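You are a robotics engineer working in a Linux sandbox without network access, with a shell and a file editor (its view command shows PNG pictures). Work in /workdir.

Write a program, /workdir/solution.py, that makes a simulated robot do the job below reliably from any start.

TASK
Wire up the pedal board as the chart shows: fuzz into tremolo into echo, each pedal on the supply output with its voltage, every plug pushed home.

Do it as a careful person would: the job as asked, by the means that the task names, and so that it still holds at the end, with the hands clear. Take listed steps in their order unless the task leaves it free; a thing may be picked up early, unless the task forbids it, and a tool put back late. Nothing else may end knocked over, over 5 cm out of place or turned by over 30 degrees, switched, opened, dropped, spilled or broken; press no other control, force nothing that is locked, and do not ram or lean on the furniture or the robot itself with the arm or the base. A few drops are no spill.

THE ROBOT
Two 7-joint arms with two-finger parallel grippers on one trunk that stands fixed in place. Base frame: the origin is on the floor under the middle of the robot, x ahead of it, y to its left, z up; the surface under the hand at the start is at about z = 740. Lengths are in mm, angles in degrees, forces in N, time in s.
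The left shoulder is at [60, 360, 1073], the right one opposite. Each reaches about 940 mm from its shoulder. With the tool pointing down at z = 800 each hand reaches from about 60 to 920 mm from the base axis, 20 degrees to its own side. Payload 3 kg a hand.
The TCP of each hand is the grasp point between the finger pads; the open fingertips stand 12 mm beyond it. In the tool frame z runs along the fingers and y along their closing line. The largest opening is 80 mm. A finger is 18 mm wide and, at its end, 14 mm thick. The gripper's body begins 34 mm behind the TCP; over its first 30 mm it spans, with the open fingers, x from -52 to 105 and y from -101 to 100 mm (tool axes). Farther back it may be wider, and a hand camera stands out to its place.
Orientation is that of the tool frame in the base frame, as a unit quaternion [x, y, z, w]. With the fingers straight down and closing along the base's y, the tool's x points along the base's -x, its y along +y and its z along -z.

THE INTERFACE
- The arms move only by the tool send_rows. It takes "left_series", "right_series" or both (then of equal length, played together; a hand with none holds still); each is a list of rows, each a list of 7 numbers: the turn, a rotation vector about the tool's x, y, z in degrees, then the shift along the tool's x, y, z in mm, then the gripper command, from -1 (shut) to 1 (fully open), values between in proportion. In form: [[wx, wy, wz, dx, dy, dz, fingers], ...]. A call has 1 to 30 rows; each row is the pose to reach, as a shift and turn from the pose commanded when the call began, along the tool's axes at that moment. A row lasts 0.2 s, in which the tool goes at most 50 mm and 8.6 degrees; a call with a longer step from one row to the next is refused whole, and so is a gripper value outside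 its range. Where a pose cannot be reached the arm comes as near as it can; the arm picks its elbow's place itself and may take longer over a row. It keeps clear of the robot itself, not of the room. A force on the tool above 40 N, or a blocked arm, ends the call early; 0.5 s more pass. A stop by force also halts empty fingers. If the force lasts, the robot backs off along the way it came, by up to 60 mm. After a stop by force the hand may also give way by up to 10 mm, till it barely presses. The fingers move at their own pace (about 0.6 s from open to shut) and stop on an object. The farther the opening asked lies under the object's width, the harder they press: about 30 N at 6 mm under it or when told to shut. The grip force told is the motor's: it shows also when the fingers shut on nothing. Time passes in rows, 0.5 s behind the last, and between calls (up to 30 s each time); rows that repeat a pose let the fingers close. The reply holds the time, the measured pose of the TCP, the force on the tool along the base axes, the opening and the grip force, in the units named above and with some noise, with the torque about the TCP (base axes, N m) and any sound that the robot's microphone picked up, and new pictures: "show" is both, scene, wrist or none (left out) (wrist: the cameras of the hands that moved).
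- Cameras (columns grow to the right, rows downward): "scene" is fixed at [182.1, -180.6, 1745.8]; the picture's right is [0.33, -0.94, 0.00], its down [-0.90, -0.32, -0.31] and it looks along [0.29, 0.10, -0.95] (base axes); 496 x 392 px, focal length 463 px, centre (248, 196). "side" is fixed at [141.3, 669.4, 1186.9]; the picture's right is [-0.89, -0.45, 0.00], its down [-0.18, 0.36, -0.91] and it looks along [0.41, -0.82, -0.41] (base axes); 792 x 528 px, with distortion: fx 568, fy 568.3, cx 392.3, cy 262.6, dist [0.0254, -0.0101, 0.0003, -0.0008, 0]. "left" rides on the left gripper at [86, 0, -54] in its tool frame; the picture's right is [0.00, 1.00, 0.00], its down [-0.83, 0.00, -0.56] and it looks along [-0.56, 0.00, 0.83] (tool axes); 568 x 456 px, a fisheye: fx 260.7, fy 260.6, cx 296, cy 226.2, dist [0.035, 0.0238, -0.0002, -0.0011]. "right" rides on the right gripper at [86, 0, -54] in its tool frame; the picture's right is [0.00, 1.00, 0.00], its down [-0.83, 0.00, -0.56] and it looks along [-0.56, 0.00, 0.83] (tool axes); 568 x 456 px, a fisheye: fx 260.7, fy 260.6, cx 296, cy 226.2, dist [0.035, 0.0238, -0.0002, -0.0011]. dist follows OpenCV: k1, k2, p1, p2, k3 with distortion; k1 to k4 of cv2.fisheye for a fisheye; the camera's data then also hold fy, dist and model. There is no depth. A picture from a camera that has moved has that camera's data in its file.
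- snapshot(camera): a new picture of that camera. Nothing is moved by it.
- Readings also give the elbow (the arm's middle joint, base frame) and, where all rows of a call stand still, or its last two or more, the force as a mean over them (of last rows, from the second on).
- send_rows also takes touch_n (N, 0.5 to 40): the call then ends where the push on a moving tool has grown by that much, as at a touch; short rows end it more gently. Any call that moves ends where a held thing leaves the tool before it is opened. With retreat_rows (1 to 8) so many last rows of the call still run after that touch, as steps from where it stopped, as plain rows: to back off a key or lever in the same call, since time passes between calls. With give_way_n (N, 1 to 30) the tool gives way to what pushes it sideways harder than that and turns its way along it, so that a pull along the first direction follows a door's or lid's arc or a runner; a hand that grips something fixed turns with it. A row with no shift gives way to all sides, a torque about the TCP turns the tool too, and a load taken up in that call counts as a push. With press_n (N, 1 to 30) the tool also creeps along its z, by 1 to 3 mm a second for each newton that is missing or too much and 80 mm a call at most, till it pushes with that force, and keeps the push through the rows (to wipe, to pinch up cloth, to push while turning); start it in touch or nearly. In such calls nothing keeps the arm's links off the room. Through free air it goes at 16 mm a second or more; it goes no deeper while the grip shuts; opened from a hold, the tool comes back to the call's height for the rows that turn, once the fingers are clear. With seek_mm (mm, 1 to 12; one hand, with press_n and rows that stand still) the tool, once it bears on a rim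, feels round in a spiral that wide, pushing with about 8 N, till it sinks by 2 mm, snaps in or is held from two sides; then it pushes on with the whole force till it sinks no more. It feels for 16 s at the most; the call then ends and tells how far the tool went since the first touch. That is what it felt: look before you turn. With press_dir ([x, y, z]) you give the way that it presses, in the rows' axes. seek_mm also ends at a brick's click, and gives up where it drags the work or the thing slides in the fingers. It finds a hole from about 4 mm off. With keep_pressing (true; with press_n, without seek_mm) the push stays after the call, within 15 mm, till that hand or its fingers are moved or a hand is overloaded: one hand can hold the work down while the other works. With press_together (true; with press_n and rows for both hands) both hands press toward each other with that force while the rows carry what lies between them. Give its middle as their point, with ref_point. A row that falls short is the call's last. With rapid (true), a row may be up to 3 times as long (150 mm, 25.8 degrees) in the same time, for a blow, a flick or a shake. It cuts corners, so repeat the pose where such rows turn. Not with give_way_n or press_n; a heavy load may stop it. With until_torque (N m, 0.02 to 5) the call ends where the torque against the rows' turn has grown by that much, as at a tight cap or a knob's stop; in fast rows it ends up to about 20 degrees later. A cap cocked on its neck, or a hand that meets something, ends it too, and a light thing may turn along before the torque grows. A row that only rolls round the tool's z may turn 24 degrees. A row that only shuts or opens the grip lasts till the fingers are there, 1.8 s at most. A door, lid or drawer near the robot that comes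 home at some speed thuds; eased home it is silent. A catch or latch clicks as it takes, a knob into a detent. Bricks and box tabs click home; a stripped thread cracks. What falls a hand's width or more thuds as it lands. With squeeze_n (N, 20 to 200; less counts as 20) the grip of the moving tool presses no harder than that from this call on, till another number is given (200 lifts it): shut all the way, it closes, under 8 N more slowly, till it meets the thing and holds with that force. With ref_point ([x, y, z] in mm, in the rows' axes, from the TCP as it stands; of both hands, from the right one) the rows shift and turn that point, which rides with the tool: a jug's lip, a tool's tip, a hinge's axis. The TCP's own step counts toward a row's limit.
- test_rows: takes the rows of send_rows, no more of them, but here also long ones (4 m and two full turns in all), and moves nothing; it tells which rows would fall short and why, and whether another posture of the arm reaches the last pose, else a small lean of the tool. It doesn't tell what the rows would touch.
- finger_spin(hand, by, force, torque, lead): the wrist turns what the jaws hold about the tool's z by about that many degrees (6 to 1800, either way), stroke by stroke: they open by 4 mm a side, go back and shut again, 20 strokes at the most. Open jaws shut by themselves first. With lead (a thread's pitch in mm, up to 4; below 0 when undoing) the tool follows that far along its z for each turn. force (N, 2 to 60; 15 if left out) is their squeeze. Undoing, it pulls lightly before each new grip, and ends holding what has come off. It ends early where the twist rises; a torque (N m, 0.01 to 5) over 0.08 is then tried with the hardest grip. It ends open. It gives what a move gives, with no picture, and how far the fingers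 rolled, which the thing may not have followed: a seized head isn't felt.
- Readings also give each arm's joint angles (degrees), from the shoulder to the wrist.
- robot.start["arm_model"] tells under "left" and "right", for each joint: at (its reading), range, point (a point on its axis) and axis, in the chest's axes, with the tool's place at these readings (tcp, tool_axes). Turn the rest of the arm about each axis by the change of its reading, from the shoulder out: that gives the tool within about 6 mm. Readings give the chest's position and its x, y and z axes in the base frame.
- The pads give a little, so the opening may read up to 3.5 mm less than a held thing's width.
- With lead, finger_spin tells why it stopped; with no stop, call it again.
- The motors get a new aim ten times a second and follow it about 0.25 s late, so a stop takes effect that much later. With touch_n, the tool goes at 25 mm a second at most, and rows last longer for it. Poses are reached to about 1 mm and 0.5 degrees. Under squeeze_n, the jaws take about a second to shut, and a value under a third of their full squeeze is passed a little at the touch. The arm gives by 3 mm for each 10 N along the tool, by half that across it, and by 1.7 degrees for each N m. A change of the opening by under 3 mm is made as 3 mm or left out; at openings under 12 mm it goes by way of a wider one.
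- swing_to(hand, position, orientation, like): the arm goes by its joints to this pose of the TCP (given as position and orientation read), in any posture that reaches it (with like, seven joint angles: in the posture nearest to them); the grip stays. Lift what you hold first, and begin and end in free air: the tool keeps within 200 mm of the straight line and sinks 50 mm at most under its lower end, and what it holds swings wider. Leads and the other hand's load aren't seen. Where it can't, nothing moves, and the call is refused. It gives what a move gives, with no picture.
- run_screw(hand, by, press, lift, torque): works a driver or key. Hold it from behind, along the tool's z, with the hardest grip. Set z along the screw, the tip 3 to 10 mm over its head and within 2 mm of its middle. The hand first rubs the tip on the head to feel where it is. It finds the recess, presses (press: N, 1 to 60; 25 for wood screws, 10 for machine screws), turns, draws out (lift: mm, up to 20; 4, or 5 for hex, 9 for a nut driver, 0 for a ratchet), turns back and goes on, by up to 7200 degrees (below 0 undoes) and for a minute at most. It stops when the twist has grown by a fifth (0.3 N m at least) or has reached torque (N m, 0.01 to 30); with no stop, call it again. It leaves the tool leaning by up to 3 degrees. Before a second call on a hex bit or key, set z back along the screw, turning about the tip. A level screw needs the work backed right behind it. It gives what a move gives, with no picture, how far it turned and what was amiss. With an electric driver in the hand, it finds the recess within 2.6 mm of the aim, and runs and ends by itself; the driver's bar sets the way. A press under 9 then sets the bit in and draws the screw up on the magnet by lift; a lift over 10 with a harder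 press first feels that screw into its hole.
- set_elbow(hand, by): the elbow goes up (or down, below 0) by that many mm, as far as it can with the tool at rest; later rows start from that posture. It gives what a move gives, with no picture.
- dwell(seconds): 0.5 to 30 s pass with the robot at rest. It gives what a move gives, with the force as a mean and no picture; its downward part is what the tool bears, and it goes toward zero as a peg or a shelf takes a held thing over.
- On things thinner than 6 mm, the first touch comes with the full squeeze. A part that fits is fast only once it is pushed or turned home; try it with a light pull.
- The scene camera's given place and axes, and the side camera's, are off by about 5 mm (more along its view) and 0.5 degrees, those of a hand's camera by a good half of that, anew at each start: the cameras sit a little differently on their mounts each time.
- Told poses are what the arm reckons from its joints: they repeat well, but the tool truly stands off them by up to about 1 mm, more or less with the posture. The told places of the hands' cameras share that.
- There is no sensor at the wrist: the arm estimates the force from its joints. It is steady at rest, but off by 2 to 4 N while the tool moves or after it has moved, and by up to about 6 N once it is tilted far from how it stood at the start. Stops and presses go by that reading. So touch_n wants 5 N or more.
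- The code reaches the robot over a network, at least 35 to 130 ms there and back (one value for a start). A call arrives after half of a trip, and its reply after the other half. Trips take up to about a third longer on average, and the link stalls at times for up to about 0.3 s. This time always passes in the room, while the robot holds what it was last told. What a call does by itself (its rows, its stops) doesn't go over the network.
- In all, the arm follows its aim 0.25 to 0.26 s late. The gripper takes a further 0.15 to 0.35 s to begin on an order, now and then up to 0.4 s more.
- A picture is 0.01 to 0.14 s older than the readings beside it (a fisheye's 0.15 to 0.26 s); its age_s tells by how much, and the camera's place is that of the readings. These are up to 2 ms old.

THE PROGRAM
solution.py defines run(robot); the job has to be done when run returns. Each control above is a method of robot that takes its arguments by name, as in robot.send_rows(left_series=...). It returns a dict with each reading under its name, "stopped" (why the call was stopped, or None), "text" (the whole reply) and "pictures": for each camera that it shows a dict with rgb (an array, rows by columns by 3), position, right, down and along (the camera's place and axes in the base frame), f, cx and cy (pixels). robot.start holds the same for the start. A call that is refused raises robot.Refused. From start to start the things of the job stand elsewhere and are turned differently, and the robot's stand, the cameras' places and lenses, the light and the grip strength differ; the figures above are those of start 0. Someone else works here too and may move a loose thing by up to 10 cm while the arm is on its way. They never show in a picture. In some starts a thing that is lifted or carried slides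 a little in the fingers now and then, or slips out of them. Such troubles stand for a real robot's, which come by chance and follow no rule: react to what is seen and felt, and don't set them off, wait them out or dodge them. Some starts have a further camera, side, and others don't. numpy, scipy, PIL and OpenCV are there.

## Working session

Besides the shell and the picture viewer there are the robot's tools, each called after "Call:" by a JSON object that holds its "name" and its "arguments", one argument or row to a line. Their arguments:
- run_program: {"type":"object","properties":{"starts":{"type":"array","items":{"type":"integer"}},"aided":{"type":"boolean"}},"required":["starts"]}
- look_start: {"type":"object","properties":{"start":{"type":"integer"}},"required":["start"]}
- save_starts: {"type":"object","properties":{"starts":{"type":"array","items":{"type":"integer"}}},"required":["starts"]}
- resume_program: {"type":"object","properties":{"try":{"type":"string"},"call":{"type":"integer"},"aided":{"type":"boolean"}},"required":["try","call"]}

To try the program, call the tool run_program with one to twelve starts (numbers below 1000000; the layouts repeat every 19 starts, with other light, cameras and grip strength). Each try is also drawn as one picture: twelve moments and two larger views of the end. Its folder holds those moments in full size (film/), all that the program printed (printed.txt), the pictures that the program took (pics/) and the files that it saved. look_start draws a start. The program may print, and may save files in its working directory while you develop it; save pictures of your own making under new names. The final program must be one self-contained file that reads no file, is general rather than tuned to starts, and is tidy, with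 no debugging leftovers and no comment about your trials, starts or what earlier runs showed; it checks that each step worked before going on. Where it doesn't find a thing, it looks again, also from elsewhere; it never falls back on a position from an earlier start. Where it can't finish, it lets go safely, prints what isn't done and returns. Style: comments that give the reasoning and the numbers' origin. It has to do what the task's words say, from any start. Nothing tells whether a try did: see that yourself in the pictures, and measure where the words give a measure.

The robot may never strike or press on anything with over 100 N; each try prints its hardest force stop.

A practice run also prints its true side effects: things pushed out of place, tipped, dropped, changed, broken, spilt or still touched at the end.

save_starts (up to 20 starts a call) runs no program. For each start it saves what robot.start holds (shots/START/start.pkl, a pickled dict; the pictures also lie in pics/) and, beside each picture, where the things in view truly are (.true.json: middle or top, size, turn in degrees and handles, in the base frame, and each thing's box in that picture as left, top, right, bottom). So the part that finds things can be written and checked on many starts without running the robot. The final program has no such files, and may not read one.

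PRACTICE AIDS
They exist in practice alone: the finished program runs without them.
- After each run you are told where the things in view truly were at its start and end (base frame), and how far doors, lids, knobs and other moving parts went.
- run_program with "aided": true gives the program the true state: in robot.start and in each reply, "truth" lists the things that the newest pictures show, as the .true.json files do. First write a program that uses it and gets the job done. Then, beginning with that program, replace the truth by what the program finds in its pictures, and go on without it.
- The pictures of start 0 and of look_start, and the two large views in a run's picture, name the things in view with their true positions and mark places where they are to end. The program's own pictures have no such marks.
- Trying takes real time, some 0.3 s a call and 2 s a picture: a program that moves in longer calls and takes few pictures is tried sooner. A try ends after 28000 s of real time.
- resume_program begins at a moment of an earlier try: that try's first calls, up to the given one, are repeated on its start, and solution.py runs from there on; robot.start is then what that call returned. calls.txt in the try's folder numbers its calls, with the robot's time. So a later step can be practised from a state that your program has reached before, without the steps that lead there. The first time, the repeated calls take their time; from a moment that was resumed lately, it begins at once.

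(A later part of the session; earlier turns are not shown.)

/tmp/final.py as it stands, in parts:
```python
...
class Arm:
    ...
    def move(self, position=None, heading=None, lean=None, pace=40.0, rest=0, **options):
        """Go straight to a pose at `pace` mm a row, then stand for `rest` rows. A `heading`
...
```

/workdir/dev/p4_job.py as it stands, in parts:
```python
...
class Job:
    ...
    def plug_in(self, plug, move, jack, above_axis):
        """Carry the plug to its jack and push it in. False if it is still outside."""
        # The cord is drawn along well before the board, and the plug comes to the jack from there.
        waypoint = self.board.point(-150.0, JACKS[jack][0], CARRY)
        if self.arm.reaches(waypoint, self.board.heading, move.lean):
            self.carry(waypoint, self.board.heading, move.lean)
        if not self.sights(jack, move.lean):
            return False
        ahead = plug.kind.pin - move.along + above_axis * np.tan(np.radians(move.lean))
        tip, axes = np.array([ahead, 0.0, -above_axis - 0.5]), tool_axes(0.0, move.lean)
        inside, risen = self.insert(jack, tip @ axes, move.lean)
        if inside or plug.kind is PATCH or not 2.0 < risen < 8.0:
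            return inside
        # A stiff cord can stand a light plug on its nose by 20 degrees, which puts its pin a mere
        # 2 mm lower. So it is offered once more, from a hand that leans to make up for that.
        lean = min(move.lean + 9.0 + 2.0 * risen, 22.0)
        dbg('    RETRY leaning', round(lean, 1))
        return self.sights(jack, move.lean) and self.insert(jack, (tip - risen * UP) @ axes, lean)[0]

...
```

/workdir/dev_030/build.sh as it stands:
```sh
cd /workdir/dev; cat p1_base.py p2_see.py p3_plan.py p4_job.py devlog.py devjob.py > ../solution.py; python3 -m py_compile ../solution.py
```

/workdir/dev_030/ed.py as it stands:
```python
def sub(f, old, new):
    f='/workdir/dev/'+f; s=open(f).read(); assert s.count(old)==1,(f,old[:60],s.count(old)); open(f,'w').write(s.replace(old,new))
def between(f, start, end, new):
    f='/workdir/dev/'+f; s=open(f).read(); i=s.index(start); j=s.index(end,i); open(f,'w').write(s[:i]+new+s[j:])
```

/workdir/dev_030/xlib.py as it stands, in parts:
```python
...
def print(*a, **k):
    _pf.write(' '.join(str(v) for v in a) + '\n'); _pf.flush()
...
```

```bash
cd /workdir/dev; cat > _e.py <<'EOF'
from ed import *
sub('p4_job.py','not 2.0 < risen < 8.0:','not 1.3 < risen < 5.0:')
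sub('p4_job.py','lean = min(move.lean + 9.0 + 2.0 * risen, 22.0)','lean = min(move.lean + 10.0 + 2.0 * risen, 22.0)')
EOF
python3 _e.py; cat final.py; sed -n 75,284p p2_see.py
```

```text
# builds the final solution.py from p1..p4 without the development lines
import re,py_compile,sys
src=''.join(open(f'/workdir/dev/{p}.py').read() for p in ('p1_base','p2_see','p3_plan','p4_job'))
lines=[l for l in src.split('\n') if not (l.rstrip().endswith('#D') or 'dbg(' in l)]
out='\n'.join(lines).rstrip('\n')+'\n'
out=out.replace('''            except Trouble as trouble:
                if not attempts_left:''','''            except Trouble:
                if not attempts_left:''')
path=sys.argv[1] if len(sys.argv)>1 else '/workdir/solution.py'
open(path,'w').write(out); py_compile.compile(path,doraise=True); print(len(lines),'lines; longest',max(map(len,lines)))

class Scene:
    """A map of the table top in cells of 1 mm, put together from hand-camera pictures. Its
    layers tell, from 0 to 1, how far a cell shows red lead, black lead, metal, bare wood, or
    nothing because it is hidden."""

    CORNER, SHAPE = np.array([0.0, -1000.0]), (1100, 1800)
    HEIGHT = 5.5        # above the table, where the axes of lying plugs are

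    def __init__(self):
        self.layers = np.zeros((*self.SHAPE, 5), np.float32)
        self.layers[..., HIDDEN] = 1.0
        self.detail = np.zeros(self.SHAPE, np.float32)      # px per mm of the picture used

    def add(self, view, board, plugged, table):
        """Take over the cells that this picture shows in more detail than the earlier ones."""
        level = board.origin[2] + self.HEIGHT
        above = view.position[2] - level
        middle = (view.position[:2] - self.CORNER).astype(int)
        window = tuple(slice(max(0, at - int(2 * above)), min(size, at + int(2 * above)))
                       for at, size in zip(middle, self.SHAPE))
        x, y = np.mgrid[window] + self.CORNER[:, None, None]
        points = np.stack([x, y, np.full_like(x, level)], -1)
        distance = np.linalg.norm(points - view.position, axis=2)
        detail = view.picture["f"] * above / distance ** 2
        solids = [board.point(*lattice(*part, step=30.0).T) for part in board_parts(plugged)]
        visible = (view.sample(points, view.open_pixels(solids)) > 0.99) & (detail > 0.4)
        visible &= table.margin(points) > 2.0
        if visible.sum() < 1000:
            return
        layers = classify(view.sample(points, view.rgb.astype(np.float32)) + 1.0, visible, detail)
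        # A cell beside something that hides others yields to a picture with a clear view.
        margin = cv2.distanceTransform(visible.astype(np.uint8), cv2.DIST_L2, 3)
        detail = visible * detail * np.clip(0.3 + margin / 30.0, 0.0, 1.0)
        better = detail > self.detail[window]
        self.layers[window][better] = layers[better]
        self.detail[window][better] = detail[better]

    def at(self, points):
        """All layers at the points, along a new last axis."""
        cells = np.clip(np.asarray(points)[..., :2] - self.CORNER, 0.0, np.array(self.SHAPE) - 1.001)
        row, column = np.moveaxis(cells.astype(int), -1, 0)
        down, right = np.moveaxis(cells % 1.0, -1, 0)[..., None].astype(np.float32)
        return sum(self.layers[row + i, column + j] * abs(1 - i - down) * abs(1 - j - right)
                   for i in (0, 1) for j in (0, 1))

    def plug_scores(self, kind, poses):
        """How much each pose (x, y, heading) looks like a plug: about 1 at best."""
        r, length = kind.radius, kind.handle
        regions = [((2.0 - length, -1.5), (0.0, r - 3.0)),                  # the handle's core
                   ((2.0 - length, -1.5), (r - 2.0, r - 1.0)),              # its edges
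                   ((2.0 - length, -1.5), (r + 1.5, r + 3.0)),              # beside it
                   ((1.5, 5.0), (3.5, r)),                                  # before the shoulder
                   ((2.0, kind.pin - 2.0), (0.0, 1.5)),                     # the pin
                   ((kind.pin + 2.0, kind.pin + 9.0), (0.0, 2.0)),          # beyond the tip
                   ((-PLUG_TAIL - 4.0, -length), (0.0, 1.0)),               # strain relief and cord
                   ((-PLUG_TAIL - 2.0, -length - 5.0), (r - 0.5, r + 1.0))]     # beside those
        turn = np.radians(poses[:, 2:])
        means = []
        for region in regions:
            along, across = lattice(*region, step=2.0).T
            along, across = np.r_[along, along], np.r_[across, -across]
            seen = self.at(np.stack([poses[:, :1] + along * np.cos(turn) - across * np.sin(turn),
                                     poses[:, 1:2] + along * np.sin(turn) + across * np.cos(turn)], -1))
            means.append(seen.mean(1))
        core, edges, beside, before, pin, beyond, tail, beside_tail = means
        own, other = kind.layer, RED + BLACK - kind.layer
        # A cord of the other colour may lie over a plug, so that counts as half a match.
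        filled = [part[:, own] + 0.5 * part[:, other] * np.minimum(1.0, 1.5 * core[:, own]) for part in (core, edges)]
        return (0.5 * filled[0] + 0.9 * filled[1] + 0.25 * pin[:, METAL] + 0.25 * tail[:, own]
                - 0.35 * beside[:, own] - 0.2 * before[:, own] - 0.25 * pin[:, own] - 0.15 * beyond[:, own]
                - 0.2 * beside_tail[:, own] - 0.3 * (1.0 - beside[:, [RED, BLACK, BARE]].sum(1)).clip(0.0) - 0.8)

    def plugs(self, kind, table_z, least=0.45):
        """All plugs of a kind that lie in view, the surest first."""
        thick = cv2.GaussianBlur(self.layers[..., kind.layer], (0, 0), 0.6 * kind.radius)
        cells = np.argwhere((thick > 0.68) & (thick >= ndimage.maximum_filter(thick, 3) - 0.03))
        cells = np.unique(cells // 2, axis=0) * 2.0 + 0.5 + self.CORNER
        if not len(cells):
            return []
        headings = np.arange(0.0, 360.0, 10.0)
        shoulders = cells[:, None] + kind.handle / 2 * unit(headings)[:, :2]
        poses = np.column_stack([shoulders.reshape(-1, 2), np.tile(headings, len(cells))])
        middles = np.repeat(cells, len(headings), axis=0)
        scores = self.plug_scores(kind, poses)
        found = []
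        while scores.max() > least - 0.2:
            pose = poses[scores.argmax()]
            scores[np.linalg.norm(middles - middles[scores.argmax()], axis=1) < 1.5 * kind.radius] = -1.0
            for size in (1.0, 1.0, 0.5, 0.5, 0.25):
                # Shifts of the handle's middle and turns about it.
                trials = size * lattice((-1.0, 1.0), (-1.0, 1.0), (-1.0, 1.0), step=1.0) * [1.0, 1.0, 3.0] + pose
                trials[:, :2] += kind.handle / 2 * (unit(trials[:, 2]) - unit(pose[2]))[:, :2]
                tried = self.plug_scores(kind, trials)
                pose = trials[tried.argmax()]
            plug = Plug(kind, np.r_[pose[:2], table_z + kind.radius], wrapped(pose[2]), float(tried.max()))
            if plug.score > least:
                found.append(plug)
        found.sort(key=lambda plug: -plug.score)
        apart = []
        for plug in found:
            body = plug.point(np.linspace(4.0 - kind.handle, -4.0, 5))
            if all(cdist(body, other.point(np.linspace(-kind.handle, 0.0, 14))).min() > 1.2 * kind.radius
                   for other in apart):
                apart.append(plug)
        return apart

    def trace(self, plug, reach):
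        """Follow a plug's cord in steps of 4 mm, along all ways that it may take at crossings and
        through hidden places. A cord's bend changes only slowly, so a turn onto another cord is
        costly. Yields each length with the ways' ends, headings and costs, the cheapest first."""
        kind, step, keep = plug.kind, 4.0, 2500
        changes = np.array([-6.0, -2.5, -1.0, 0.0, 1.0, 2.5, 6.0])      # of the bend, in degrees a step
        points, headings = plug.point([-PLUG_TAIL])[:, :2], np.array([plug.heading + 180.0])
        bends, costs = np.zeros(1), np.zeros(1)
        for length in np.arange(step, reach, step):
            parents, change = np.repeat(np.arange(len(costs)), len(changes)), np.tile(changes, len(costs))
            bends = np.clip(bends[parents] + change, -25.0, 25.0)
            headings = headings[parents] + bends
            points = points[parents] + step * unit(headings)[:, :2]
            seen = self.at(points)
            covered = seen[:, [RED + BLACK - kind.layer, METAL, HIDDEN]].max(1)
            costs = (costs[parents] + (change / 4.0) ** 2 + (bends / 25.0) ** 2
                     + 2.0 * (1.0 - np.maximum(np.minimum(1.3 * seen[:, kind.layer], 1.0), 0.85 * covered)))
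            # Only the cheapest way to each place, heading and bend goes on. Hidden ground gets
            # coarser bins, or the many ways through it would crowd out the rest.
            coarse = np.where(seen[:, HIDDEN:] > 0.5, 3.0, 1.0)
            bins = np.floor(np.column_stack([points / 2.0, headings % 360.0 / 5.0, bends / 3.0]) / coarse) * coarse
            order = costs.argsort()
            order = order[np.sort(np.unique(bins[order] @ [1e8, 1e4, 1e2, 1.0], return_index=True)[1])][:keep]
            points, headings, bends, costs = points[order], headings[order], bends[order], costs[order]
            yield length, points, headings, costs

    def follow(self, plug, ends):
        """For each plug in `ends`, the cost of the best way to it that has a cord's length."""
        best = np.full(len(ends), np.inf)
        for length, points, headings, costs in self.trace(plug, plug.kind.cord_lengths[1] + 40.0):
            wrong_length = ((length - np.clip(length, *plug.kind.cord_lengths)) / 8.0) ** 2
            for index, end in enumerate(ends):
                miss = np.linalg.norm(points - end.point(-PLUG_TAIL)[:2], axis=1)
                arrival = np.maximum(miss - 2.5, 0.0) + (wrapped(headings - end.heading) / 15.0) ** 2
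                best[index] = min(best[index], (costs + arrival).min() + wrong_length)
        return best


def disc(diameter):
    return cv2.getStructuringElement(cv2.MORPH_ELLIPSE, (diameter, diameter))


def classify(rgb, visible, detail):
    """The layers of a Scene from a rectified picture. Colours count relative to the wood around
    them, which takes out the light and the camera's colour cast."""
    brightness = rgb.sum(2)
    near = visible & (detail > 0.5 * detail[visible].max())
    low, high = np.percentile(brightness[near], [55.0, 90.0])       # the table is lighter than the floor
    typical = np.median(rgb[near & (brightness >= low) & (brightness <= high)], axis=0)
    smooth = cv2.GaussianBlur(rgb, (0, 0), 1.0)
    no_cord = smooth[..., 1] > 0.88 * cv2.morphologyEx(smooth[..., 1], cv2.MORPH_CLOSE, disc(11))
    wood = typical
    for span in (41, 13):       # first the light's slow changes, then the shadows
        red, green, blue = np.moveaxis(smooth / wood, 2, 0)
        woody = (visible & no_cord & (green > 0.45) & (abs(red / green - 1.02) < 0.12)
                 & (abs(blue / green - 0.95) < 0.17)).astype(np.float32)
        weight, total = (cv2.blur(cv2.blur(image, (span, span)), (span, span))
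                         for image in (woody, rgb * woody[..., None]))
        wood = (total + 0.03 * wood) / (weight[..., None] + 0.03)
    red, green, blue = np.moveaxis(rgb / wood, 2, 0)
    # Against the wood, red lead shows as (1.0, 0.4, 0.4), black as (0.3, 0.3, 0.4) with grey
    # highlights, a pin as (0.7, 0.8, 1.0) and a shadow as (0.8, 0.8, 0.8).
    reds = np.clip(((red - green) / np.maximum(red, 0.6) - 0.12) / 0.33, 0.0, 1.0)
    greys = np.clip(((blue - red) / np.maximum(red, 0.4) - 0.05) / 0.2, 0.0, 1.0)
    blacks = np.clip((0.72 + 0.12 * greys - red) / 0.27, 0.0, 1.0)
    layers = np.stack([reds, blacks * (1.0 - reds), greys * np.clip((red - 0.4) / 0.2, 0.0, 1.0)], -1)
    # What stays off the wood's colour over more than 30 mm is no lead, but floor or furniture.
    foreign = (((layers.max(2) > 0.3) | (green < 0.6)) & visible).astype(np.uint8)
    foreign = cv2.morphologyEx(foreign, cv2.MORPH_OPEN, disc(31))
    table = (visible & (foreign == 0))[..., None]
    return np.concatenate([layers * table, (1.0 - layers.max(2, keepdims=True)) * table, ~visible[..., None]], 2)


def plug_in_jack(view, board, jack, kind):
    """The plug that sticks in a jack, as seen from above, and its gap to home; None if there is
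    none. The gap is taken between the back of its handle and the jack's ring in the same
    picture, so that errors of the board's pose drop out."""
    step, (middle, ring_radius) = 0.25, JACKS[jack]

    def strip(image, a, across):
        return view.sample(board.point(a[:, None], middle + across, JACK_HEIGHT), image)

    # From above, the ring is a thin white line on both sides of the plug; the label comes after it.
    a, beside = np.arange(-9.0, 15.0, step), np.linspace(kind.radius + 0.7, ring_radius, 5)
    white = strip(view.whiteness(), a, np.r_[-beside, beside]).mean(1)
    peaks = white[12:-12] - np.maximum(white[:-24], white[24:])
    first = np.argmax(peaks > 0.3 * peaks.max())
    face = a[12 + first + peaks[first:first + 10].argmax()]

    along, across = np.arange(-PLUG_TAIL - 5.0, -14.0, step), np.arange(-8.0, 8.1, step)
    radius = np.interp(along, [-PLUG_TAIL + 1.4, -PLUG_TAIL + 1.5, -kind.handle - 0.1, -kind.handle],
                       [kind.cord_radius, 2.8, 3.8, kind.radius])
    outline = cv2.GaussianBlur((abs(across) < radius[:, None]).astype(np.float32), (0, 0), 1.5)
    a, b = face + np.arange(along[0] - kind.pin + 1.0, along[-1] + 2.0, step), np.arange(-13.0, 13.1, step)
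    green = strip(view.rgb[..., 1].astype(np.float32), a, b)        # both kinds are dark in green
    darkness = np.clip((0.8 - green / np.percentile(green, 75.0)) / 0.3, 0.0, 1.0).astype(np.float32)
    match = cv2.matchTemplate(darkness, outline, cv2.TM_CCOEFF_NORMED)
    row, column = np.unravel_index(match.argmax(), match.shape)
    if match[row, column] < 0.7:
        return None
    shoulder = a[row] - along[0]
    position = board.point(shoulder, middle + b[column] - across[0], JACK_HEIGHT)
    return Plug(kind, position, board.heading, match[row, column]), face - 2.0 - shoulder
```

```bash
cd /workdir/dev; sed -n '1,42p;101,315p' p3_plan.py
```

```text
@dataclass(eq=False)
class Lead:
    kind: Kind
    ends: list              # the plugs that are not in a jack, as last known; None if never seen
    jacks: tuple = ()       # its two jacks, once a plug is in one of them
    setbacks: int = 0       # a measure of how much has failed since then
    unsure: bool = False    # whether its loose ends may have been mistaken for another lead's

    @property
    def on_trial(self):
        """Whether its last plug has to be shown to be its own before that may go into a jack."""
        return self.unsure and bool(self.jacks)


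def identify(leads, found, scene, board, plugged):
    """Share the plugs found out among the loose ends of the leads of one kind: a list for each
    lead, with None for an end that is not seen. Most plugs lie where they lay before; where
    both ends of a lead are loose and either has moved, the cord between them has to be there.
    Also tells whether another sharing fits nearly as well, as where two cords run together."""
    slots = [(lead, end) for lead in leads for end in lead.ends]
    found = found[:len(slots) + 1]
    options = found + [None] * max(1, len(slots) - len(found))
    traces = {}

    def single(lead, end, plug):
        if plug is None:
            return 105.0
        cost = 90.0 * max(0.0, 0.9 - plug.score)
        if end is not None:
            shift = plug.distance(end)
            cost += 2.0 * min(shift, 8.0) + 0.08 * shift + 0.03 * abs(wrapped(plug.heading - end.heading))
        for jack in plugged.intersection(lead.jacks):
            span = np.linalg.norm(plug.point(-PLUG_TAIL) - board.jack(jack))
            cost += max(0.0, span - lead.kind.cord_lengths[1] - PLUG_TAIL)
        return cost

    def paired(lead, one, other):
        if one is None or other is None:
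            return 25.0
        if None not in lead.ends and max(map(Plug.distance, (one, other), lead.ends)) < 8.0:
class Planner:
    """Finds the best next move that brings one plug toward one jack. The hand's body is 200 mm
    wide and lower than the pedals when the fingers are at the table, so a plug that lies along
    the board can't be taken square: it is first taken aslant and laid aside, swept out, or
    dragged out by its cord. With a `lane`, the plug is only to be laid off those points."""

    def __init__(self, job, lead, plug, jack, lane=None):
        self.job, self.lead, self.plug, self.jack, self.lane = job, lead, plug, jack, lane
        self.board, self.table_z = job.board, job.board.origin[2]
        self.others = [other for other in job.obstacles
                       if other.distance(plug) > 6.0 or abs(wrapped(other.heading - plug.heading)) > 30.0]
        self.anchors = [self.board.point(-PLUG_TAIL, JACKS[name][0]) for name in job.plugged.intersection(lead.jacks)]
        self.solids = np.array(board_parts(job.plugged))
        self.solids[:, 2, 0] = -100.0       # the hand comes from above, so it can't get under any

    def clutter(self, points, cell):
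        """What lies under points of `cell` mm2 each, as mm2 of red cord; summed along the last
        axis. Black cord is hardly thicker than the fingers skim, and a plug is a real obstacle."""
        seen = self.job.scene.at(points)
        amount = (1.0 * (seen[..., RED] > 0.5) + 0.5 * (seen[..., BLACK] > 0.5)
                  + 0.15 * (1.0 - seen[..., :HIDDEN].sum(-1)).clip(0.0))
        amount *= ~self.plug.covers(points, 2.0, tail=PLUG_TAIL + 8.0)
        for other in self.others:
            amount += 8.0 * other.covers(points, 0.5)
        return cell * amount.sum(-1)

    def footprint(self, point, heading, opening):
        """The clutter under the fingers, and that between them."""
        along, across = lattice((-9.5, 9.5), (0.0, 1.0), step=(1.5, 0.1)).T[..., None]
        line, sideways = point + along * unit(heading), unit(heading + 90.0)
        finger = (opening / 2 - 0.5 + 15.0 * across) * sideways
        under = self.clutter(line + finger, 1.85) + self.clutter(line - finger, 1.85)
        return under, self.clutter(line + (across - 0.5) * opening * sideways, 0.12 * opening)

    def clear(self, position, heading, lean, opening):
        """Whether the hand keeps clear of the board and of the plugs in it: by 3.5 mm, and by
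        1.5 mm with the fingertips, which a small turn of the hand hardly moves."""
        parts = np.concatenate([lattice(*part, step=7.0) for part in hand_parts(opening)])
        points = np.stack(self.board.coordinates(parts @ tool_axes(heading, lean).T + position), -1)
        near = (points[:, 0] > -PLUG_TAIL - 5.0) & (points[:, 2] < KNOB_TOP + 5.0)
        outside = np.maximum(self.solids[..., 0] - points[near, None], points[near, None] - self.solids[..., 1])
        return np.all(np.linalg.norm(outside.clip(0.0), axis=2).T > np.where(parts[near, 2] > -8.0, 1.5, 3.5))

    def takes_square(self, plug, spare=0.0):
        """Whether the board leaves room for a plain grip on a plug, with so many mm to spare."""
        point = plug.point(GRIP_AT) + spare * unit(self.board.heading)
        return self.clear(skimming(point, plug.heading, 0.0, self.table_z), plug.heading, 0.0, 24.0)

    def inserts(self, arm, lean):
        """Whether the arm gets to the jack with a plug that it took at this lean. One on trial
        first goes to the free table at the right."""
        if self.lead.on_trial:
            return arm.side == "right"
        return arm.reaches(self.board.jack(self.jack) - 15.0 * unit(self.board.heading), self.board.heading, lean)

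    def within_lead(self, points, used):
        """Whether the cord, less the length `used`, gets to the points from a plug in a jack."""
        return np.all([np.linalg.norm(points - anchor, axis=-1) < self.plug.kind.cord_lengths[0] - used
                       for anchor in self.anchors], axis=0)

    def grips(self):
        plug, kind = self.plug, self.plug.kind
        along, across = lattice((2.0, kind.pin + 2.0), (-6.0, 6.0), step=2.0).T
        at_pin = self.clutter(plug.point(along, across), 3.6)
        # Each as (along, slant, shift sideways, extra opening, cost). Past a slant of 45 degrees
        # the pads' edges would miss the plug. The wide ones take it along with its neighbour.
        places = [(GRIP_AT, slant, 0.0, 0.0, abs(slant) / 30.0) for slant in (15, -15, 30, -30, 45, -45)]
        places += [(along, 0, shift, 0.0, cost + abs(shift) / 6.0) for shift in (0.0, 1.8, -1.8)
                   for along, cost in ((GRIP_AT, 0.0), (-9.0, 0.3), (-22.0, 0.3), (kind.pin / 2, 1.0),
                                       (kind.pin - 1.0, 2.5), (-34.0, 2.0))]
        places += [(GRIP_AT, 0, side * extra / 2, extra, extra / 8.0)
                   for extra in (6.0, 13.0, 22.0) for side in (1.0, -1.0)]
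        for along, slant, shift, extra, cost in places:
            radius = PIN_RADIUS if along > 10.0 else kind.radius
            width = (2 * radius + 2 * FINGER_HALF_WIDTH * np.sin(np.radians(abs(slant)))) / np.cos(np.radians(slant))
            opening, point = width + 2 * PLAY + extra, plug.point(along, shift)
            under, between = self.footprint(point, plug.heading + slant, opening)
            for turn, lean in itertools.product((0.0, 180.0), (0.0, 10.0, 20.0, -10.0)):
                heading = plug.heading + slant + turn
                move = Move(cost + under / 30.0 + abs(lean) / 25.0, PLUG_IN,
                            skimming(point, heading, lean, self.table_z), heading, lean, opening, along)
                if along == GRIP_AT and abs(slant) <= 15 and turn == 0.0 and 0.0 <= lean <= 10.0:
                    yield replace(move, cost=move.cost + (under / 3 + between + at_pin) / 15.0)
                yield replace(move, cost=move.cost + 3.0 + min(between / 25.0, 6.0), purpose=LAY_ASIDE)

    def sweeps(self):
        """The shut fingers come down beside the plug and push it to where it can be taken. That
        sweeps its neighbours along with it, so it is a last resort unless the board is in the way."""
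        plug, kind = self.plug, self.plug.kind
        base = 12.0 if self.takes_square(plug) else 3.3
        for side, slant in itertools.product((90.0, -90.0), (0.0, 15.0, -15.0, 35.0, -35.0)):
            way = plug.heading + side + slant
            for length in np.arange(30.0, 141.0, 10.0):
                swept = replace(plug, shoulder=plug.shoulder + length * unit(way))
                if self.takes_square(swept, spare=12.0):
                    break
            else:
                continue
            if self.job.table.margin(swept.shoulder) < 70.0:
                continue
            along, across = lattice((-PLUG_TAIL, kind.pin), (kind.radius, length + 25.0), step=3.0).T
            in_the_way = self.clutter(plug.point(along) + across[:, None] * unit(way), 9.0)
            # Each as (along, the plug's radius there, cost): by its tail it is dragged, not pushed.
            for along, radius, cost in ((-13.0, kind.radius, 0.0), (-26.0, kind.radius, 0.7), (-42.0, 3.0, 2.0),
                                        (kind.pin / 2 + 10.0, PIN_RADIUS, 2.5)):
                for play in (4.0, 1.0):
                    gap = ((radius + play + FINGER_THICKNESS * np.sin(np.radians(abs(slant))))
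                           / np.cos(np.radians(slant)) + FINGER_HALF_WIDTH)
                    point = plug.point(along) - gap * unit(way)
                    total = (base + cost + length / 100.0 + abs(slant) / 60.0 + (4.0 - play) / 8.0
                             + self.footprint(point, way, 0.0)[0] / 40.0 + min(in_the_way / 400.0, 4.0))
                    for turn, lean in ((180.0, 0.0), (180.0, 10.0), (180.0, 20.0),
                                       (0.0, 0.0), (0.0, -10.0), (0.0, -20.0)):
                        yield Move(total + abs(lean) / 50.0, SWEEP, skimming(point, way + turn, lean, self.table_z),
                                   way + turn, lean, along=along, push=(length + play) * unit(way))

    def drags(self):
        """The fingers pinch the cord where it lies free and draw the plug out by it. A limp cord
        turns the plug tail first; a stiff one shifts it as it lies, along with any plug in its way."""
        plug, kind, scene = self.plug, self.plug.kind, self.job.scene
        tail, axis = plug.point(-PLUG_TAIL), plug.point(np.linspace(-PLUG_TAIL, kind.pin, 8))
        along, across = lattice((-PLUG_TAIL, kind.pin), (-25.0, 25.0), step=3.0).T
        pulls = []
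        for way, pull in itertools.product(self.board.heading + np.arange(0.0, 360.0, 15.0), (45.0, 80.0, 120.0)):
            drawn = Plug(kind, tail + (pull - PLUG_TAIL) * unit(way), way + 180.0)
            a, b, _ = self.board.coordinates(drawn.point(-PLUG_TAIL))
            too_near = max(a + 130.0, 0.0) * (abs(b) < PLATE[3] + 130.0)
            pulls.append((drawn, too_near / 20.0 + self.clutter(drawn.point(along, across), 9.0) / 200.0
                          + abs(wrapped(drawn.heading - plug.heading)) / 90.0))
        for length, points, headings, costs in scene.trace(plug, 241.0):
            point = np.r_[points[0], self.table_z]
            if length % 20.0 or scene.at(point)[kind.layer] < 0.5:
                continue
            crowding = sum(self.footprint(point, headings[0], 16.0)) - 20.0 * kind.cord_radius ** 2 / 1.4
            for drawn, cost in pulls:
                push = (drawn.point(-PLUG_TAIL - length) - point) * [1.0, 1.0, 0.0]
                if abs(wrapped(heading_of(push) - heading_of(point - tail))) > 100.0:
                    continue    # the cord would be pushed, and might go anywhere
                lane = axis + np.linspace(0.05, 1.0, 20)[:, None, None] * push
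                swept = [other.shoulder + 1.2 * push for other in self.others
                         if other.covers(lane, kind.radius - 2.0).any()]
                if (self.job.table.margin([point + push, plug.shoulder + push, drawn.shoulder, *swept]).min() > 50.0
                        and self.within_lead(point + push, length + 25.0)):
                    cost += (DRAG_COST + 4.0 * len(swept) + (length + np.linalg.norm(push)) / 200.0
                             + costs[0] / 20.0 + max(crowding, 0.0) / 10.0)
                    for heading in (headings[0], headings[0] + 180.0):
                        # The fingertips have to get 2 mm under the cord's axis, which is at the table.
                        position = skimming(point, heading, 0.0, self.table_z - SKIM + kind.cord_radius - 2.0)
                        yield Move(cost, DRAG, position, heading, 0.0, 16.0, -PLUG_TAIL - length, push)

    def cheapest(self, moves, arms):
        """The cheapest of the moves that one of the arms can make, or None. Moves like those that
        have not led anywhere cost more, and so does the arm that would first have to come out."""
        offers = []
        for move in moves:
            for earlier in self.job.tried:
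                apart = np.linalg.norm(earlier.position - move.position)
                if earlier.purpose == move.purpose and apart < 50.0:
                    move.cost += 3.0 if apart < 5.0 and abs(wrapped(earlier.heading - move.heading)) < 10.0 else 0.8
            offers += [replace(move, arm=arm, cost=move.cost + 0.6 * (arm is not self.job.arm)) for arm in arms]
        for move in sorted(offers, key=lambda move: move.cost):
            poses = [(position, move.heading, move.lean)
                     for position in [move.position] + ([] if move.push is None else [move.position + move.push])]
            if (move.arm.roughly_reaches(move.position, move.heading, slack=1.0)
                    and all(self.clear(*pose, move.opening) and move.arm.reaches(*pose) for pose in poses)
                    and (move.purpose != PLUG_IN or self.inserts(move.arm, move.lean))):
                return move
        return None

    def best(self, arms):
        """The move to make, or None. Tracing the cord takes a while, so that waits till it may pay."""
        if self.lane is not None:
            easy = [move for move in self.grips() if move.purpose == LAY_ASIDE and move.cost < 10.0]
            return self.cheapest(easy, arms)
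        move = self.cheapest(itertools.chain(self.grips(), self.sweeps()), arms)
        if move is None or move.cost > DRAG_COST + 1.0:
            drag = self.cheapest(self.drags(), arms)
            if move is None or drag and drag.cost < move.cost:
                return drag
        return move

    def resting_place(self, move):
        """Where to lay down the plug that `move` has taken: on bare table, and so that an arm
        that reaches the jack can take it square. Gives the hand's pose and the plug."""
        plug, arm, job = self.plug, move.arm, self.job
        turn = 180.0 * (abs(wrapped(move.heading - plug.heading)) > 90.0)
        takers = [other for other in job.arms if self.inserts(other, 0.0) or self.inserts(other, 10.0)] or job.arms
        spots = lattice((-240.0, -100.0), (-480.0, 320.0), (0.0, 330.0), step=np.array([20.0, 20.0, 30.0]))
        points, headings = self.board.point(*spots.T[:2], plug.kind.radius), self.board.heading + spots[:, 2]
        shoulders = points - GRIP_AT * unit(headings)
        tails = shoulders - PLUG_TAIL * unit(headings)
        good = (arm.roughly_reaches(points, headings + turn)
                & np.any([other.roughly_reaches(points, headings) for other in takers], axis=0)
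                & (job.table.margin([shoulders, tails]).min(0) > 60.0)
                & self.within_lead(tails, used=85.0))     # by its bends
        if self.lane is not None:
            good &= np.minimum(cdist(shoulders, self.lane), cdist(tails, self.lane)).min(1) > 35.0
        points, headings, shoulders = points[good], headings[good], shoulders[good]
        along, across = lattice((-PLUG_TAIL - 10.0, plug.kind.pin + 8.0), (-30.0, 30.0), step=3.0).T[..., None]
        around = shoulders[:, None] + along * unit(headings)[:, None] + across * unit(headings + 90.0)[:, None]
        turns = np.array([abs(arm.wrist_heading(point, heading + turn) - arm.heading)
                          for point, heading in zip(points, headings)])
        shifts = shoulders - plug.shoulder
        # A plug that is moved tail first piles up its cord beside it.
        costs = (self.clutter(around, 9.0) / 150.0 + np.linalg.norm(shifts, axis=1) / 100.0 + turns / 90.0
                 + np.maximum(-shifts @ unit(plug.heading) - 20.0, 0.0) / 80.0)
        for index in costs.argsort():
            laid = Plug(plug.kind, shoulders[index], headings[index])
            heading = laid.heading + turn
            position = skimming(laid.point(move.along), heading, move.lean, self.table_z)
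            # Once let go, the cord turns the plug back by some 20 degrees.
            if (all(self.takes_square(replace(laid, heading=laid.heading + back), spare=12.0) for back in (20.0, -20.0))
                    and self.clear(position, heading, move.lean, 30.0) and arm.reaches(position, heading, move.lean)):
                return position, heading, laid
        return move.position, move.heading, plug
```

```bash
cd /workdir/dev; python3 final.py; cd ..; python3 -m pyflakes solution.py 2>&1 | head; grep -nE "dbg|#D|self\.robot\.tag|self\.note|open\(|truth|pickle" solution.py | head; python3 - <<'EOF'
import ast,builtins
src=open('/workdir/solution.py').read(); t=ast.parse(src)
defs={n.name for n in ast.walk(t) if isinstance(n,(ast.FunctionDef,ast.ClassDef))}
names={n.id for n in ast.walk(t) if isinstance(n,ast.Name) and isinstance(n.ctx,ast.Load)}
attrs={n.attr for n in ast.walk(t) if isinstance(n,ast.Attribute)}
stored={n.id for n in ast.walk(t) if isinstance(n,ast.Name) and isinstance(n.ctx,ast.Store)}|{a.arg for n in ast.walk(t) if isinstance(n,ast.arguments) for a in n.args+n.kwonlyargs+[x for x in (n.vararg,n.kwarg) if x]}
imps={(a.asname or a.name) for n in ast.walk(t) if isinstance(n,(ast.Import,ast.ImportFrom)) for a in n.names}
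print('unused defs',defs-names-attrs); print('undefined',names-stored-defs-imps-set(dir(builtins))); print('never read',stored-names); print('unused imports',imps-names)
job=next(n for n in t.body if getattr(n,'name','')=='Job')
used={n.attr for n in ast.walk(job) if isinstance(n,ast.Attribute) and getattr(n.value,'id','')=='self'}
have={n.name for n in job.body if isinstance(n,ast.FunctionDef)}|{n.attr for n in ast.walk(job) if isinstance(n,ast.Attribute) and isinstance(n.ctx,ast.Store)}
print('job missing',used-have)
EOF
sed -n '/    def plug_in(self/,/    def push_home/p' solution.py; cp solution.py /workdir/final_032.py
```

```text
1741 lines; longest 120
python3.13: No module named pyflakes
unused defs {'__init__'}
undefined {'refusal', 'trouble'}
never read {'cord_radius', 'cord_lengths', 'SHAPE', 'origin', 'layer', 'HEIGHT', 'CORNER', 'handle', 'purpose', '_', 'RIM', 'setbacks'}
unused imports set()
job missing set()
    def plug_in(self, plug, move, jack, above_axis):
        """Carry the plug to its jack and push it in. False if it is still outside."""
        # The cord is drawn along well before the board, and the plug comes to the jack from there.
        waypoint = self.board.point(-150.0, JACKS[jack][0], CARRY)
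        if self.arm.reaches(waypoint, self.board.heading, move.lean):
            self.carry(waypoint, self.board.heading, move.lean)
        if not self.sights(jack, move.lean):
            return False
        ahead = plug.kind.pin - move.along + above_axis * np.tan(np.radians(move.lean))
        tip, axes = np.array([ahead, 0.0, -above_axis - 0.5]), tool_axes(0.0, move.lean)
        inside, risen = self.insert(jack, tip @ axes, move.lean)
        if inside or plug.kind is PATCH or not 1.3 < risen < 5.0:
            return inside
        # A stiff cord can stand a light plug on its nose by 20 degrees, which puts its pin a mere
        # 2 mm lower. So it is offered once more, from a hand that leans to make up for that.
        lean = min(move.lean + 10.0 + 2.0 * risen, 22.0)
        return self.sights(jack, move.lean) and self.insert(jack, (tip - risen * UP) @ axes, lean)[0]

    def sights(self, jack, lean):
        """Whether the jack is seen, with the plug in the hand. The hand hides what is straight before
        it, so it looks from the side. If a cord hides the jack's own ring, two others tell as well."""
        b, seen = JACKS[jack][0], set()
        for side in (-np.sign(b), np.sign(b)):
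            seen |= self.refit(self.look(-65.0, b + 55.0 * side, CARRY, 0.0, lean, arms=[self.arm]))
            if jack in seen:
                return True
        return len(seen) >= 2

    def insert(self, jack, tip, lean):
        """Feel for the hole with the pin, whose `tip` is given in tool axes, and push it in.
        Gives whether it is inside, and how much higher than expected the hand found the hole."""
        arm, kind, heading = self.arm, KINDS[jack], self.board.heading
        way = unit(heading)
        home = self.board.jack(jack) + (SEAT + kind.pin) * way - tool_axes(heading, lean) @ tip
        before = home - (kind.pin + 7.0) * way
        self.carry(np.r_[(before - 8.0 * way)[:2], arm.table_z + HOVER], heading, lean)
        arm.move(before - 8.0 * way, pace=12.0, touch_n=10.0)
        arm.go(before, heading, lean, pace=4.0, rest=1)
        snaps = arm.snaps
        # 9 N slide the pin in as far as the jack's spring.
        arm.rows([(arm.position, arm.axes)] * 3, press_n=9.0, seek_mm=5.0, press_dir=(arm.axes.T @ way).tolist())
        depth = kind.pin + (arm.position - home) @ way
        # A pin that catches on the rim tips the plug in the fingers, and the hand then finds the
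        # hole too high or too low. Each push levels it some more; a power plug mostly droops.
        risen = arm.position[2] - home[2]
        tipped = np.clip(np.degrees(np.arctan2(risen, kind.pin - depth - GRIP_AT)), -7.0, 10.0)
        pitches = tipped * np.array([0.5, 1.0, 1.4]) if abs(risen) > 1.3 else np.arange(3) * 5.0 * (kind is POWER)
        if depth >= 1.0 and self.push_home(jack, kind.pin - depth, snaps, pitches):
            return True, risen
        # Without a snap, only a pin that is well inside holds the plug up till the next push.
        short, *aside = np.subtract(self.board.coordinates(home), self.board.coordinates(arm.position))
        inside = -2.0 < short < kind.pin - 8.0 and np.hypot(*aside) < 3.5
        if inside or arm.move(before - 8.0 * way, pace=5.0, touch_n=14.0)["stopped"]:
            self.doubts[jack] = PUSHES
            return True, risen
        self.board = Board(self.board.origin + max(-short, 0.0) * way, heading)     # it has slid at least so far
        return False, risen

    def push_home(self, jack, gap, snaps, pitches=(0.0, 0.0, 0.0)):
```

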